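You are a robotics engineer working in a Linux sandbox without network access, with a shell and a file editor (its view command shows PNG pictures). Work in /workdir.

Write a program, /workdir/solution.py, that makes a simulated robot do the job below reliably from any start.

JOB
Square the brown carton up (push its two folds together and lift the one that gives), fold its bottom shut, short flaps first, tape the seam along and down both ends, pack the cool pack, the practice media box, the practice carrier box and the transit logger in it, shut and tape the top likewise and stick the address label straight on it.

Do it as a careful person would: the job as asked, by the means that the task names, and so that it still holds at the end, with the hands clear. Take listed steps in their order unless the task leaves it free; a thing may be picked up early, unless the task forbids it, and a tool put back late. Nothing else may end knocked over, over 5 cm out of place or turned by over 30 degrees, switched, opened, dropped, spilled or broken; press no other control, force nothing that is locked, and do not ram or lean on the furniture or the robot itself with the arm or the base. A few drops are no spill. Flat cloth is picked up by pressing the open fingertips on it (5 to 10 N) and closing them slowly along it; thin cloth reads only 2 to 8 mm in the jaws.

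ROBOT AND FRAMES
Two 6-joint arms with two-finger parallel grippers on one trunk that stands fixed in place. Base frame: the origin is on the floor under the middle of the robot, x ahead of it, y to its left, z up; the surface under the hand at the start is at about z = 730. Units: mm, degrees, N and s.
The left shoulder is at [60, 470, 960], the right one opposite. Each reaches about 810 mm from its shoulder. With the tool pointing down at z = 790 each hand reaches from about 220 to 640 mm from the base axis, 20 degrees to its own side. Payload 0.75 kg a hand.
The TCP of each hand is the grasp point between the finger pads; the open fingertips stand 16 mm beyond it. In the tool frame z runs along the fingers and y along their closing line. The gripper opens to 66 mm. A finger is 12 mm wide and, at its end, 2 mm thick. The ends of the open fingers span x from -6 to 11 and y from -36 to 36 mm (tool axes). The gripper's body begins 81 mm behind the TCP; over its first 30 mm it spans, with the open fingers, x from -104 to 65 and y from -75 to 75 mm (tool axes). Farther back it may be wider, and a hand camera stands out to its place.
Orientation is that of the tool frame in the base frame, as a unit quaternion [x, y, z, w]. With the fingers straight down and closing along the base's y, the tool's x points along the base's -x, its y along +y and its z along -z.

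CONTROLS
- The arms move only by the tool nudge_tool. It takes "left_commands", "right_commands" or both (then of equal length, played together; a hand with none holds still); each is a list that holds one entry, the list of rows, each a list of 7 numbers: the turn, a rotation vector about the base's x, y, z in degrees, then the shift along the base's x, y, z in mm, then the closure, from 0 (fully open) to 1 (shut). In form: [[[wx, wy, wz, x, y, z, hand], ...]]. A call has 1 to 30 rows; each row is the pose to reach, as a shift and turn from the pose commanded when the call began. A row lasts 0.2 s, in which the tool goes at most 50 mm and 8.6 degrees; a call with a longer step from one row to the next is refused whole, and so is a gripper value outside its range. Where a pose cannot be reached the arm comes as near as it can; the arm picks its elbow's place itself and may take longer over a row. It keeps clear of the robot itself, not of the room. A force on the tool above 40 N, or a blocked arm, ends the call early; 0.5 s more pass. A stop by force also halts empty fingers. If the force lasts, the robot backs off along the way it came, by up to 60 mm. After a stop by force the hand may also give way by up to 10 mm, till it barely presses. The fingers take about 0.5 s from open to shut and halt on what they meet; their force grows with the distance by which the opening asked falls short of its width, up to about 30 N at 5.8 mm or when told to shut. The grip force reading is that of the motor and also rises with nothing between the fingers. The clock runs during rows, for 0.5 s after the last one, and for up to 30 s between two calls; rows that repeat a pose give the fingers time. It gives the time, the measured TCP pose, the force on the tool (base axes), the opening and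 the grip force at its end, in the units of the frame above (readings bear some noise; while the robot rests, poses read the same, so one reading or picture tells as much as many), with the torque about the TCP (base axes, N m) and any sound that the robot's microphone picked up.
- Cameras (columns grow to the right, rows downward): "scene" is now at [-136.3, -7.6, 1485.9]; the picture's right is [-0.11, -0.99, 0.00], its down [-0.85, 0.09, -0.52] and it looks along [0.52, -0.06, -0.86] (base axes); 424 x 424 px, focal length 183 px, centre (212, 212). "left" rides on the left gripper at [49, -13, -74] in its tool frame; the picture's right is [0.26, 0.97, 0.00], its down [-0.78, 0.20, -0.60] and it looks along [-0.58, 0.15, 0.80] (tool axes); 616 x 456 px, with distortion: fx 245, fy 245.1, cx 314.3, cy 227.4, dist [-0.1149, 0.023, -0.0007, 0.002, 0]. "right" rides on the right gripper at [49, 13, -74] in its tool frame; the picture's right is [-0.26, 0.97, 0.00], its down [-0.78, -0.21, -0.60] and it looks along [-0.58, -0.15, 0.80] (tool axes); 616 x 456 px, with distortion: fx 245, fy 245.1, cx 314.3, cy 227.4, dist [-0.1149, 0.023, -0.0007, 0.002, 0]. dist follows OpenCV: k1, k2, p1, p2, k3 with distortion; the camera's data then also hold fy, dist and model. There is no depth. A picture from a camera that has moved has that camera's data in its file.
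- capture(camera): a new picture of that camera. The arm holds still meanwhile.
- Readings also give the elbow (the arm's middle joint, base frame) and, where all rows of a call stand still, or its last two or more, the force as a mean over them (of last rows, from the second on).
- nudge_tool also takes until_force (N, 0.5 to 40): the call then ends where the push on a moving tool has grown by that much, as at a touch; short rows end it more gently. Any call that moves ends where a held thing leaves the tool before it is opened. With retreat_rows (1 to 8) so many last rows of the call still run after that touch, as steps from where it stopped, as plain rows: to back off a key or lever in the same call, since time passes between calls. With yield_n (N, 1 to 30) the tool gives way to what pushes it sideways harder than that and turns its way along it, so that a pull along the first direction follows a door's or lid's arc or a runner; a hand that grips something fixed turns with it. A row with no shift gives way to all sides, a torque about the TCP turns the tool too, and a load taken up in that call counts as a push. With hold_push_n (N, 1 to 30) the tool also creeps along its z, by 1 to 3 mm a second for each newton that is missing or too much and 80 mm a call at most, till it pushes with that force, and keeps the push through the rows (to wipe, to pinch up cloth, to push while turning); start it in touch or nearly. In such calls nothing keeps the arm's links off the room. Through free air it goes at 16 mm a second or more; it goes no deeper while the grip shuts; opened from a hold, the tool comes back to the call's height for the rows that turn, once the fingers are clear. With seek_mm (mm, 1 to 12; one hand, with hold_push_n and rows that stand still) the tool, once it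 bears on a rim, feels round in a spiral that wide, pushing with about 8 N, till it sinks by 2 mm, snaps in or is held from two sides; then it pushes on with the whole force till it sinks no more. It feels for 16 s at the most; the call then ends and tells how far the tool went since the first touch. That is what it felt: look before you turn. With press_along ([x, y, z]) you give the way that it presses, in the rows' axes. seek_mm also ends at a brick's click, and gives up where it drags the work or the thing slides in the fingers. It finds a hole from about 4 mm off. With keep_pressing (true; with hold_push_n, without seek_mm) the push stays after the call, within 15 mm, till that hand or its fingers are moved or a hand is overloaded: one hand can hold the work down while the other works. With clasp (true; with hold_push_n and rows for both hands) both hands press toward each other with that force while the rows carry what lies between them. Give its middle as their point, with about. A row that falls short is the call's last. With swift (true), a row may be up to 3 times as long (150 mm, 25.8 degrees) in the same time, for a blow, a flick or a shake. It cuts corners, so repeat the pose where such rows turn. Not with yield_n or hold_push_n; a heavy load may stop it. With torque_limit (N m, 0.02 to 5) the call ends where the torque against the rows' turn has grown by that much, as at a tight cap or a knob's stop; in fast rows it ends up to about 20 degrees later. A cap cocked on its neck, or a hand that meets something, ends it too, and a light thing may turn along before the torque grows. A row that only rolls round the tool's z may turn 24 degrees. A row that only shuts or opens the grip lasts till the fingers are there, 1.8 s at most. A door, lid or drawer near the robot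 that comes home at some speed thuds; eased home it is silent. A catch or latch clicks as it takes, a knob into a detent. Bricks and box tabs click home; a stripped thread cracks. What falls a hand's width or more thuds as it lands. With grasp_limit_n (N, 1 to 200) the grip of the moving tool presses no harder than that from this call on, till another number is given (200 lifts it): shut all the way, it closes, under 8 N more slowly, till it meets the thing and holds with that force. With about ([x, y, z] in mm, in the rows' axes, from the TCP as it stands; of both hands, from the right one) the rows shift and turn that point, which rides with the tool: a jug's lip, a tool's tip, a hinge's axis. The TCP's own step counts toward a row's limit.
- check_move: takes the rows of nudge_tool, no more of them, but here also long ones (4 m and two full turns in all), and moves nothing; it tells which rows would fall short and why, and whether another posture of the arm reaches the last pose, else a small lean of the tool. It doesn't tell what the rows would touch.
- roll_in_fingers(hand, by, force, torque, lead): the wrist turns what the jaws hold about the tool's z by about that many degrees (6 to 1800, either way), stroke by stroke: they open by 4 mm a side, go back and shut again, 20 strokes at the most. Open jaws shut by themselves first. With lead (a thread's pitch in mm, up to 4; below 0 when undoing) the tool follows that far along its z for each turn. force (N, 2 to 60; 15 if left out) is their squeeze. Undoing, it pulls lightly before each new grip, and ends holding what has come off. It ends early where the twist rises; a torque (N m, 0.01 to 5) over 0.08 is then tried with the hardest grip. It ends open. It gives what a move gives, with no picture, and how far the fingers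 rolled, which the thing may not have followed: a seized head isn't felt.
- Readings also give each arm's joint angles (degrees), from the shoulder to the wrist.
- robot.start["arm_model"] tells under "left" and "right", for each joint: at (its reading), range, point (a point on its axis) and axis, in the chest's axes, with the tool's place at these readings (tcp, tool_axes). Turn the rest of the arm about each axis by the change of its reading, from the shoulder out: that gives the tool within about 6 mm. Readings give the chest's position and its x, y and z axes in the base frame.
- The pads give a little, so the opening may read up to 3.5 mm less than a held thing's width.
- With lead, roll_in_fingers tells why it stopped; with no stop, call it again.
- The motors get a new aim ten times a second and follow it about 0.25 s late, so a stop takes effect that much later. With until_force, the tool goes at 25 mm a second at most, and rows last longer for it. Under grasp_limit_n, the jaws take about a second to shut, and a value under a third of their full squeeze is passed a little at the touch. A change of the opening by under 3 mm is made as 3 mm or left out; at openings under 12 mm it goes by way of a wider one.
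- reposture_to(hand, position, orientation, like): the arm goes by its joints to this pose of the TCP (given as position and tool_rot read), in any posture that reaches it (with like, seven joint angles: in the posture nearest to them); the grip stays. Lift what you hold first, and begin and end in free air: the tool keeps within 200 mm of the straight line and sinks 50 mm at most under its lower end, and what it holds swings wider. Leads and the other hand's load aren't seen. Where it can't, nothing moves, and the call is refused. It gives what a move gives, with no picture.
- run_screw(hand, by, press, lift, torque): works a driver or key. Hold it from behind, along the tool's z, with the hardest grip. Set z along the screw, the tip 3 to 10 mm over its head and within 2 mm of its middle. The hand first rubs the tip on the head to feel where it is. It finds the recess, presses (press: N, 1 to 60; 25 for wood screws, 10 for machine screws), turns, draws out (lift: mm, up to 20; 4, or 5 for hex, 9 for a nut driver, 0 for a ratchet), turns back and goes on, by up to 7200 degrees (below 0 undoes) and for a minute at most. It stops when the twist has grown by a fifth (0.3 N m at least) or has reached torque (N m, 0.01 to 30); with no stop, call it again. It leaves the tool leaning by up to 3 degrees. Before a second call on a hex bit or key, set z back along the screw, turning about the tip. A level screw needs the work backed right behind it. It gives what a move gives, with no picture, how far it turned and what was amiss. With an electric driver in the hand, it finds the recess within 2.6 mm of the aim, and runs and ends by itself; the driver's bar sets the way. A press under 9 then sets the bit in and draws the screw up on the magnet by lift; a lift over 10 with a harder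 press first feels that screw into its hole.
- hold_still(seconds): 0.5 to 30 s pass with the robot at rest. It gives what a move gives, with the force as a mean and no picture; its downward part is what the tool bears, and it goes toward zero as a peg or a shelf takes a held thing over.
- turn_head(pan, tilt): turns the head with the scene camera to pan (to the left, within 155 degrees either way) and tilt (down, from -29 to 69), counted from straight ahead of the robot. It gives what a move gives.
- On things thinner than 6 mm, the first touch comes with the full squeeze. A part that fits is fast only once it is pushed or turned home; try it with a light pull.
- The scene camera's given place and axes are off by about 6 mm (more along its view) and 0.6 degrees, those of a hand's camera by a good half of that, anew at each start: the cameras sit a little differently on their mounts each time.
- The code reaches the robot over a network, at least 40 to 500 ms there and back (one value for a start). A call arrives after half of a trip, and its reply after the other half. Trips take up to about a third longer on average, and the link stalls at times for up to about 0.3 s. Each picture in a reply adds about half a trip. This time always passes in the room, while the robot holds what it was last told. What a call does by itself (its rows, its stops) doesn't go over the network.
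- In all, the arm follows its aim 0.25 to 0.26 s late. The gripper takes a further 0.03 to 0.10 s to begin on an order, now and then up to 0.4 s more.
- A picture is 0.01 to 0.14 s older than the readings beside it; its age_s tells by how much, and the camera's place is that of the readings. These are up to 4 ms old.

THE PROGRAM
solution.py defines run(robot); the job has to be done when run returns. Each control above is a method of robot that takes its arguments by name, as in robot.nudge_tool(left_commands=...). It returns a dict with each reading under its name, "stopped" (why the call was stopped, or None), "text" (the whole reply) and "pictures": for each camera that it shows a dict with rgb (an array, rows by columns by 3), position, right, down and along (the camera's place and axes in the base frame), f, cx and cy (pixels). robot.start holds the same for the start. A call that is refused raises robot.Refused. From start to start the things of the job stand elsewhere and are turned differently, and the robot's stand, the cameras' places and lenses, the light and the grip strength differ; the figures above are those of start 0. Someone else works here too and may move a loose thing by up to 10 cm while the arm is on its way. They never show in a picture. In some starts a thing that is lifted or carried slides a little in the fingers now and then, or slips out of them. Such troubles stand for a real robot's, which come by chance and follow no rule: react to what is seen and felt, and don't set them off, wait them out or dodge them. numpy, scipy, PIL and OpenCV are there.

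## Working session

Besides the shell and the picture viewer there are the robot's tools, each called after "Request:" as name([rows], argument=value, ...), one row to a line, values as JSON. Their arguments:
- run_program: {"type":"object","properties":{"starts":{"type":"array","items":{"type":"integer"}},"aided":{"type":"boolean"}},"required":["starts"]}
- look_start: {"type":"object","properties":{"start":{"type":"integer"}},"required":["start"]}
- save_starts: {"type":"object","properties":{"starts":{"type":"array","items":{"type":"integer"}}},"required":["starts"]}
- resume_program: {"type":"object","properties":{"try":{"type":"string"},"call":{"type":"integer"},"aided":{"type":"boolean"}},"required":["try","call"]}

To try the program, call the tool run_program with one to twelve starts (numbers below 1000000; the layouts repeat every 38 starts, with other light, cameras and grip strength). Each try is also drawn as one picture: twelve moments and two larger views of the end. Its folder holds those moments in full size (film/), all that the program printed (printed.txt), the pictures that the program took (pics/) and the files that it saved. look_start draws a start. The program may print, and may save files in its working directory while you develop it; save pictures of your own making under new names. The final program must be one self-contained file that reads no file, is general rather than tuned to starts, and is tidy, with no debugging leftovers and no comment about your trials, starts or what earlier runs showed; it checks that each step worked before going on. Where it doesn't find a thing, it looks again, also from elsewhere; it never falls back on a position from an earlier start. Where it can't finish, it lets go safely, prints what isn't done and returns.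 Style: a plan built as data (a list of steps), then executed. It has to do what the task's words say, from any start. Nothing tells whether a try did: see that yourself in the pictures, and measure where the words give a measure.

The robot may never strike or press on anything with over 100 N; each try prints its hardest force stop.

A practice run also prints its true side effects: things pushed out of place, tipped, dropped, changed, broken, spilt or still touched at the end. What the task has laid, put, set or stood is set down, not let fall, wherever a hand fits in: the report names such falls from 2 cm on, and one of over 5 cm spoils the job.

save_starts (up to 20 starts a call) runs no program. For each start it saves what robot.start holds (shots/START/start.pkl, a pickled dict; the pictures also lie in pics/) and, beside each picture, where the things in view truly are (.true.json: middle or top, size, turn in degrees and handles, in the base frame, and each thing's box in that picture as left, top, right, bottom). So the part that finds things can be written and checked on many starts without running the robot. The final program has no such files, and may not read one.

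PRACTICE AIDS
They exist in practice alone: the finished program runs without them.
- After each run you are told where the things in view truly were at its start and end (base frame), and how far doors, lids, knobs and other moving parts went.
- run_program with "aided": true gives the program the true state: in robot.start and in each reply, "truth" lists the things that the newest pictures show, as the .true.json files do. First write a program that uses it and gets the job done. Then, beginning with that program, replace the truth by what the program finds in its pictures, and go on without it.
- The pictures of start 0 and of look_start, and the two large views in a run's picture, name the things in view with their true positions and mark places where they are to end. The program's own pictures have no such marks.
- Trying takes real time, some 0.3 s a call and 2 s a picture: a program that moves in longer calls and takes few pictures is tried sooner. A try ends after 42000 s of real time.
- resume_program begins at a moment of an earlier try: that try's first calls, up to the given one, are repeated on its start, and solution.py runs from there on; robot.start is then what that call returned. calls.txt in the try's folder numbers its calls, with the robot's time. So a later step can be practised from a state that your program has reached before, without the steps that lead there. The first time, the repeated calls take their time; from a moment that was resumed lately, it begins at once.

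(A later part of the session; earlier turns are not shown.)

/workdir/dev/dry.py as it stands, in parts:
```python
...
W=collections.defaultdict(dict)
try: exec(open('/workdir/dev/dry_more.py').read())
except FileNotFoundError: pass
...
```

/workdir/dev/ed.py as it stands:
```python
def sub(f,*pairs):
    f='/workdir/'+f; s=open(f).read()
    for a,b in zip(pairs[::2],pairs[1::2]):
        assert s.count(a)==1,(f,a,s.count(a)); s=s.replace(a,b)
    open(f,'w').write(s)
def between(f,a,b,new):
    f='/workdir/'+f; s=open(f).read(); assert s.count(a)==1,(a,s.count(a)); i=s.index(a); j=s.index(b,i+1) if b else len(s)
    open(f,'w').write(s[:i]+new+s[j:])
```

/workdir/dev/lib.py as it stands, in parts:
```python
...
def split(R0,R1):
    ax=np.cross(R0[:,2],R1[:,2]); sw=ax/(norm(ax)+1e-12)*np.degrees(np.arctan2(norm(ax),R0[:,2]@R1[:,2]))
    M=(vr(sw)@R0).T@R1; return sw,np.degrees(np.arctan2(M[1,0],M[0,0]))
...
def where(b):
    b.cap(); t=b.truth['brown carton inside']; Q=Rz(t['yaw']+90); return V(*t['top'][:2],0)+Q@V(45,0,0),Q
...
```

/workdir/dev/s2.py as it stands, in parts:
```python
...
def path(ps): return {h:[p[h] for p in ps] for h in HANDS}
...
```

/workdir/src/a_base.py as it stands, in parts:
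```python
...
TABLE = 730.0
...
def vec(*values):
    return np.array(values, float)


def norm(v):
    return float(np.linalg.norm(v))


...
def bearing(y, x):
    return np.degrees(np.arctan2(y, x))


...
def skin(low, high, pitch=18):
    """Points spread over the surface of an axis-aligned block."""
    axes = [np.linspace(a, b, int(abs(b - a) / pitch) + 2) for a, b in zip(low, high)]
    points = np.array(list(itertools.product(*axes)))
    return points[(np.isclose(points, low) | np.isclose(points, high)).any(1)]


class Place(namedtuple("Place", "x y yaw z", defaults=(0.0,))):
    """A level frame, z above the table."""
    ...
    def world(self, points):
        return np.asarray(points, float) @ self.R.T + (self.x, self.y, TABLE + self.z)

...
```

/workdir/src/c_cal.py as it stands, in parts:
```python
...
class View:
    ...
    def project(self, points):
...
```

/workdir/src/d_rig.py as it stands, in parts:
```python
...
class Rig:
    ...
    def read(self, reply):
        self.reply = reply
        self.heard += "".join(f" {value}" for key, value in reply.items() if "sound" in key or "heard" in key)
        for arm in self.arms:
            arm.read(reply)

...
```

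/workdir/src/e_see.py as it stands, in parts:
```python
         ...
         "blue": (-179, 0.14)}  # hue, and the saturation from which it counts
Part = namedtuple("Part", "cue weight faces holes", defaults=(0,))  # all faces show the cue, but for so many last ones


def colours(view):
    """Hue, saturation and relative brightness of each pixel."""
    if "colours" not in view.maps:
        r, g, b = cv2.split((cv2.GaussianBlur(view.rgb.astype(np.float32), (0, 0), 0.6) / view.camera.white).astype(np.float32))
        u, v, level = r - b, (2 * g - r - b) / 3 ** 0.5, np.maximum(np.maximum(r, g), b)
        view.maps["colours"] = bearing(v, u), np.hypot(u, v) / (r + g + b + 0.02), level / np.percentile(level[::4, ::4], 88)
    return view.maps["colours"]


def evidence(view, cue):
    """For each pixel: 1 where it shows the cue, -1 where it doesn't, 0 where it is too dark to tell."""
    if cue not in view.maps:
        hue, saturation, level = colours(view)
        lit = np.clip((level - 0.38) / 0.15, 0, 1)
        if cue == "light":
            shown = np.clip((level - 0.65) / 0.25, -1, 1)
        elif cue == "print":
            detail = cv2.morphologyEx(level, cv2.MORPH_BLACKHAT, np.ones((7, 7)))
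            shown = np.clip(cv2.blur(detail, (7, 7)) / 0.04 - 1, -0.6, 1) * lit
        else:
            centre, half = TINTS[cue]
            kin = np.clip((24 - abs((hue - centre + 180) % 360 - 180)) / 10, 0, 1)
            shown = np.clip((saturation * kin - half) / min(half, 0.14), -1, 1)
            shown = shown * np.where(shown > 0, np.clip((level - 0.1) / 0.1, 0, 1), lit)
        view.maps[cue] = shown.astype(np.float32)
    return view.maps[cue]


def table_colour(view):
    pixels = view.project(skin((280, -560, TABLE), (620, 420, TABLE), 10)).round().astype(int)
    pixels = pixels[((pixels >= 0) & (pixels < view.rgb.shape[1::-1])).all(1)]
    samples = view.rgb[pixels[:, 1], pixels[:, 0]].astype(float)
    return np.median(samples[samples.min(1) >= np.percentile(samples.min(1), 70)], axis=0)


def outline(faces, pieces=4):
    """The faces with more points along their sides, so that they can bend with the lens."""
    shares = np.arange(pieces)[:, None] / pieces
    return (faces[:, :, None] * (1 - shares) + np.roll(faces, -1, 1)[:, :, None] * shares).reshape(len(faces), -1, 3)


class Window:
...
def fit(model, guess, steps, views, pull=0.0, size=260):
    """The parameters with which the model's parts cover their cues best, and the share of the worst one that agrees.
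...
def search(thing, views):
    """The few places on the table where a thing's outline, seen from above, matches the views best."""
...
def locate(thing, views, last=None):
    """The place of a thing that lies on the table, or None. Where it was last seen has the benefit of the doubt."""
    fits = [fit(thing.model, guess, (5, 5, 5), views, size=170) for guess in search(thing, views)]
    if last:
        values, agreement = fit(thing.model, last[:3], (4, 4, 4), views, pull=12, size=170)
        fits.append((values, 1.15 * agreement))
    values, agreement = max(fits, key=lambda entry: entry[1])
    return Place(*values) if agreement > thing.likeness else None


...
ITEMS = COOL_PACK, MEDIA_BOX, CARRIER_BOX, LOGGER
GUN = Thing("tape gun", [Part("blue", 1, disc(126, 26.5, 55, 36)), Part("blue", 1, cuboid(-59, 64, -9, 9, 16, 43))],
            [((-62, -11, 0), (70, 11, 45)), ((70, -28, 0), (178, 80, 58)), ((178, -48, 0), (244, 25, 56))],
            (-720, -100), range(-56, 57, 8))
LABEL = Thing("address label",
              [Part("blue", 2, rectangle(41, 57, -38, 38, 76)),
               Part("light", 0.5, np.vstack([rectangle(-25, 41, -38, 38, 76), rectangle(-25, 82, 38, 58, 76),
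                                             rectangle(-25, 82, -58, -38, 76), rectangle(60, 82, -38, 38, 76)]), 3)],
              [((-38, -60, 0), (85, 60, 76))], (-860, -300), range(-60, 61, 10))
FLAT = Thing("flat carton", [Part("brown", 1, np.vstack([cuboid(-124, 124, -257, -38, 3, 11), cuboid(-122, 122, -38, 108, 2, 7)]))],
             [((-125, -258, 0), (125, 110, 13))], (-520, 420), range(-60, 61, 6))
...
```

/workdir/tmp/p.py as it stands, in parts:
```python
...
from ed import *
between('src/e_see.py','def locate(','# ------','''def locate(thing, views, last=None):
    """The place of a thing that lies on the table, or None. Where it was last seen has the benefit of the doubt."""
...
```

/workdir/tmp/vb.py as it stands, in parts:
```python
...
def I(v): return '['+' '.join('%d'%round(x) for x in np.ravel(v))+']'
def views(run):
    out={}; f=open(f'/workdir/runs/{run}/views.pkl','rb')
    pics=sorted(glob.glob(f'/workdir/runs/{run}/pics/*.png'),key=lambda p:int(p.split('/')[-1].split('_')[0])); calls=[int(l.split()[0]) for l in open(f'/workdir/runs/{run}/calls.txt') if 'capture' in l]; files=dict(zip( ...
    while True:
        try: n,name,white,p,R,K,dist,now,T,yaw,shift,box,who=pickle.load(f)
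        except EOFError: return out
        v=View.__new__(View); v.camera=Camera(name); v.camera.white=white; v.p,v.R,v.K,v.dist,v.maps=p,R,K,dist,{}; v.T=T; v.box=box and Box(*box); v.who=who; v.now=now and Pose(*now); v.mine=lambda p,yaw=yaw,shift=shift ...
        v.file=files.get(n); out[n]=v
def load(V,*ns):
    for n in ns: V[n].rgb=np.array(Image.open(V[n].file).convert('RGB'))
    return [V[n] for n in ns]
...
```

```bash
cd /workdir
cat > tmp/e.py <<'E'
import sys; sys.path.insert(0,'/workdir/dev')
from ed import *
between('src/e_see.py','def colours(view)','def evidence','''def channels(view):
    """Red, green and blue relative to the table. Where brown or blue is burnt out, its likely colour is restored."""
    rgb = cv2.GaussianBlur(view.rgb.astype(np.float32), (0, 0), 0.6)
    (r, g, b), (burnt_r, burnt_g, burnt_b) = np.moveaxis(rgb / view.camera.white, 2, 0), np.moveaxis(rgb > BURNT, 2, 0)
    brown = burnt_r & (0.4 * g < b) & (b < 0.82 * g)
    g = np.where(brown & burnt_g, np.maximum(g, 1.5 * b), g)
    r = np.where(brown, np.maximum(r, 1.25 * g), r)
    b = np.where(burnt_b & (r < 0.7 * g), np.maximum(b, 1.45 * g), b)
    return np.float32([r, g, b])


def colours(view):
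    """Hue, saturation and relative brightness of each pixel."""
    if "colours" not in view.maps:
        r, g, b = channels(view)
        u, v, level = r - b, (2 * g - r - b) / 3 ** 0.5, np.maximum(np.maximum(r, g), b)
        light = float(np.percentile(level[::4, ::4], 88) * (1 + 0.6 * (view.rgb[::4, ::4] > BURNT).mean()))
        view.maps["colours"] = bearing(v, u), np.hypot(u, v) / (r + g + b + 0.02), level / light
    return view.maps["colours"]


''')
between('src/e_see.py','def table_colour','def outline','''def table_colour(view):
    """The colour of white: the table's or, if that is burnt out, that of the greys in the picture."""
    pixels = view.project(skin((280, -560, TABLE), (620, 420, TABLE), 10)).round().astype(int)
    pixels = pixels[((pixels >= 0) & (pixels < view.rgb.shape[1::-1])).all(1)]
    samples = view.rgb[pixels[:, 1], pixels[:, 0]].astype(float)
    white = np.median(samples[samples.min(1) >= np.percentile(samples.min(1), 70)], axis=0)
    if white.max() < BURNT:
        return white
    greys = view.rgb[(view.rgb.max(2) < BURNT) & (view.rgb.min(2) > 30)].astype(float)
    return 300 * np.median(greys / greys.mean(1, keepdims=True), axis=0)


''')
sub('src/e_see.py','Part = namedtuple','BURNT = 246\nPart = namedtuple')
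between('src/e_see.py','    fits = [fit(thing.model, guess, (5, 5, 5)','    values, agreement = max(fits','''    fits = [fit(thing.model, guess, (5, 5, 5), views, size=170) for guess in search(thing, views)]
    fits = [(values, agreement * (values[0] > 210)) for values, agreement in fits]
    if last:
        fits = [(values, agreement * (1 if norm(values[:2] - last[:2]) < 150 else 0.8)) for values, agreement in fits]
        values, agreement = fit(thing.model, last[:3], (4, 4, 4), views, pull=12, size=170)
        fits.append((values, 1.15 * agreement))
''')
E
python3 tmp/e.py; cat > dev/expo.py <<'E'
exec(open('/workdir/tmp/vb.py').read())
import json
def truth(s):
    T={}
    for f in sorted(glob.glob(f'/workdir/shots/{s}/pics/*.true.json')):
        for t in json.load(open(f))['things']: T.setdefault(t['name'],t)
    P=lambda n,d=0:vec(*T[n]['centre'][:2],T[n]['yaw']+d); g=T.get('blue tape gun',dict(handles=[[395,-366]],yaw=5)); t=T['brown carton inside']
    out={i:P(i.name) for i in ITEMS}; out[GUN]=vec(*g['handles'][0][:2],g['yaw']); out[LABEL]=P('address label',90)
    out[FLAT]=vec(*Place(*t['top'][:2],t['yaw']+90).world((45,0,0))[:2],t['yaw']+90); return out
for run,cam,gain in eval(sys.argv[1]):
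    V=views(run); vs=load(V,*[n for n,v in V.items() if v.who[0]=='survey'][14:17]); T=truth(run.split('start')[1])
    for v in vs:
        if v.camera.name in cam: v.rgb=(v.rgb*(gain*170/table_colour(v).mean())).clip(0,255).astype(np.uint8)
        v.camera.white=table_colour(v)
    out=[]
    for t in (FLAT,GUN,LABEL,*ITEMS):
        use=[vs[0],vs[2 if t in(GUN,LABEL) else 1]]; p=locate(t,use)
        if p: d=vec(*p[:3])-T[t]; d[2]=(d[2]+90)%180-90; a=fit(t.model,p[:3],(1,1,1),use,size=170)[1]
        out.append('%s%d'%(I(d),a*100) if p else 'NONE')
    print(run[9:],cam[0],gain,*out,flush=True)
E
python3 dev/expo.py "[('091_start8','-',1)]+[(r,c,g) for r in ('091_start3',) for c,g in (('-',1),('leftright',1.9),('scene',1.9),('leftright',2.4),('leftright',.5))]" & python3 dev/expo.py "[(r,c,g) for r in ('091_start14','090_start6') for c,g in (('-',1),('leftright',1.9),('scene',1.9))]"; wait
```

```text
8 - 1 [-11 13 0]93 [1 3 -5]95 NONE [-4 6 -1]85 NONE NONE [-10 11 -3]48
14 - 1 [-23 33 -3]90 [-10 6 2]95 [-9 12 2]86 [2 22 -4]91 [0 13 -3]57 NONE [-10 34 -2]71
3 - 1 [0 25 0]94 [12 -8 3]89 [15 -8 3]86 [3 18 1]90 [1 14 0]57 [-8 14 -2]41 [2 17 0]86
14 l 1.9 [-23 34 -3]90 [-10 6 1]94 NONE [1 23 -3]87 [-2 12 -2]39 NONE [-9 33 -4]41
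3 l 1.9 [0 25 0]93 [12 -8 3]89 NONE [2 20 4]77 NONE NONE [2 18 2]78
14 s 1.9 [-23 35 -2]90 [-10 6 2]95 [-9 12 3]85 [2 22 -4]90 [0 13 -3]53 NONE [-10 35 -4]69
3 s 1.9 [0 25 0]93 [12 -8 3]89 [15 -8 2]88 [3 18 1]86 [1 14 0]52 [-5 22 -3]52 [3 17 0]80
6 - 1 [2 1 -1]99 [10 -2 0]97 [3 -5 0]90 [2 4 -2]89 [5 2 -2]47 [3 0 -1]48 [8 -1 -2]94
3 l 2.4 [0 26 -1]92 [12 -8 3]89 NONE [4 18 1]52 NONE NONE [2 16 0]64
6 l 1.9 [2 1 -1]99 [10 -2 0]97 [3 -4 -2]78 [1 6 -2]66 NONE NONE [8 -1 -3]92
3 l 0.5 [0 25 0]93 [12 -8 3]89 [15 -8 3]85 [3 18 1]90 [1 14 0]57 [-8 14 -2]41 [2 17 0]86
6 s 1.9 [2 1 -1]99 [10 -2 0]98 [3 -5 1]90 [2 5 -1]89 [5 1 -1]46 [3 0 -1]45 [-4 4 -89]59
```

```bash
cd /workdir && wc -l src/*.py dev/*.py
```

```text
   277 src/a_base.py
   138 src/c_cal.py
   154 src/d_rig.py
   282 src/e_see.py
   246 src/f_job.py
   332 src/g_carton.py
   150 src/h_tape.py
     9 src/mk.py
    63 src/z_plan.py
   109 dev/addon.py
    30 dev/ba.py
    25 dev/ba2.py
    32 dev/ba3.py
    33 dev/cam.py
    43 dev/col.py
    11 dev/crop.py
    56 dev/dry.py
     4 dev/dry_more.py
     9 dev/e1.py
    26 dev/e10.py
    12 dev/e2.py
    24 dev/e3.py
    28 dev/e4.py
    14 dev/e5.py
    27 dev/e6.py
    26 dev/e7.py
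    22 dev/e8.py
    31 dev/e9.py
     8 dev/ed.py
    20 dev/expo.py
    22 dev/fake.py
     9 dev/kin.py
    34 dev/lay.py
   189 dev/lib.py
   101 dev/lib0.py
    13 dev/mont.py
    16 dev/plot.py
     2 dev/r.py
    35 dev/s1.py
    94 dev/s2.py
    62 dev/s3.py
    23 dev/s4.py
    23 dev/servo.py
     2 dev/t.py
    33 dev/t2.py
    38 dev/x_buckle.py
    27 dev/x_label.py
  2964 total
```

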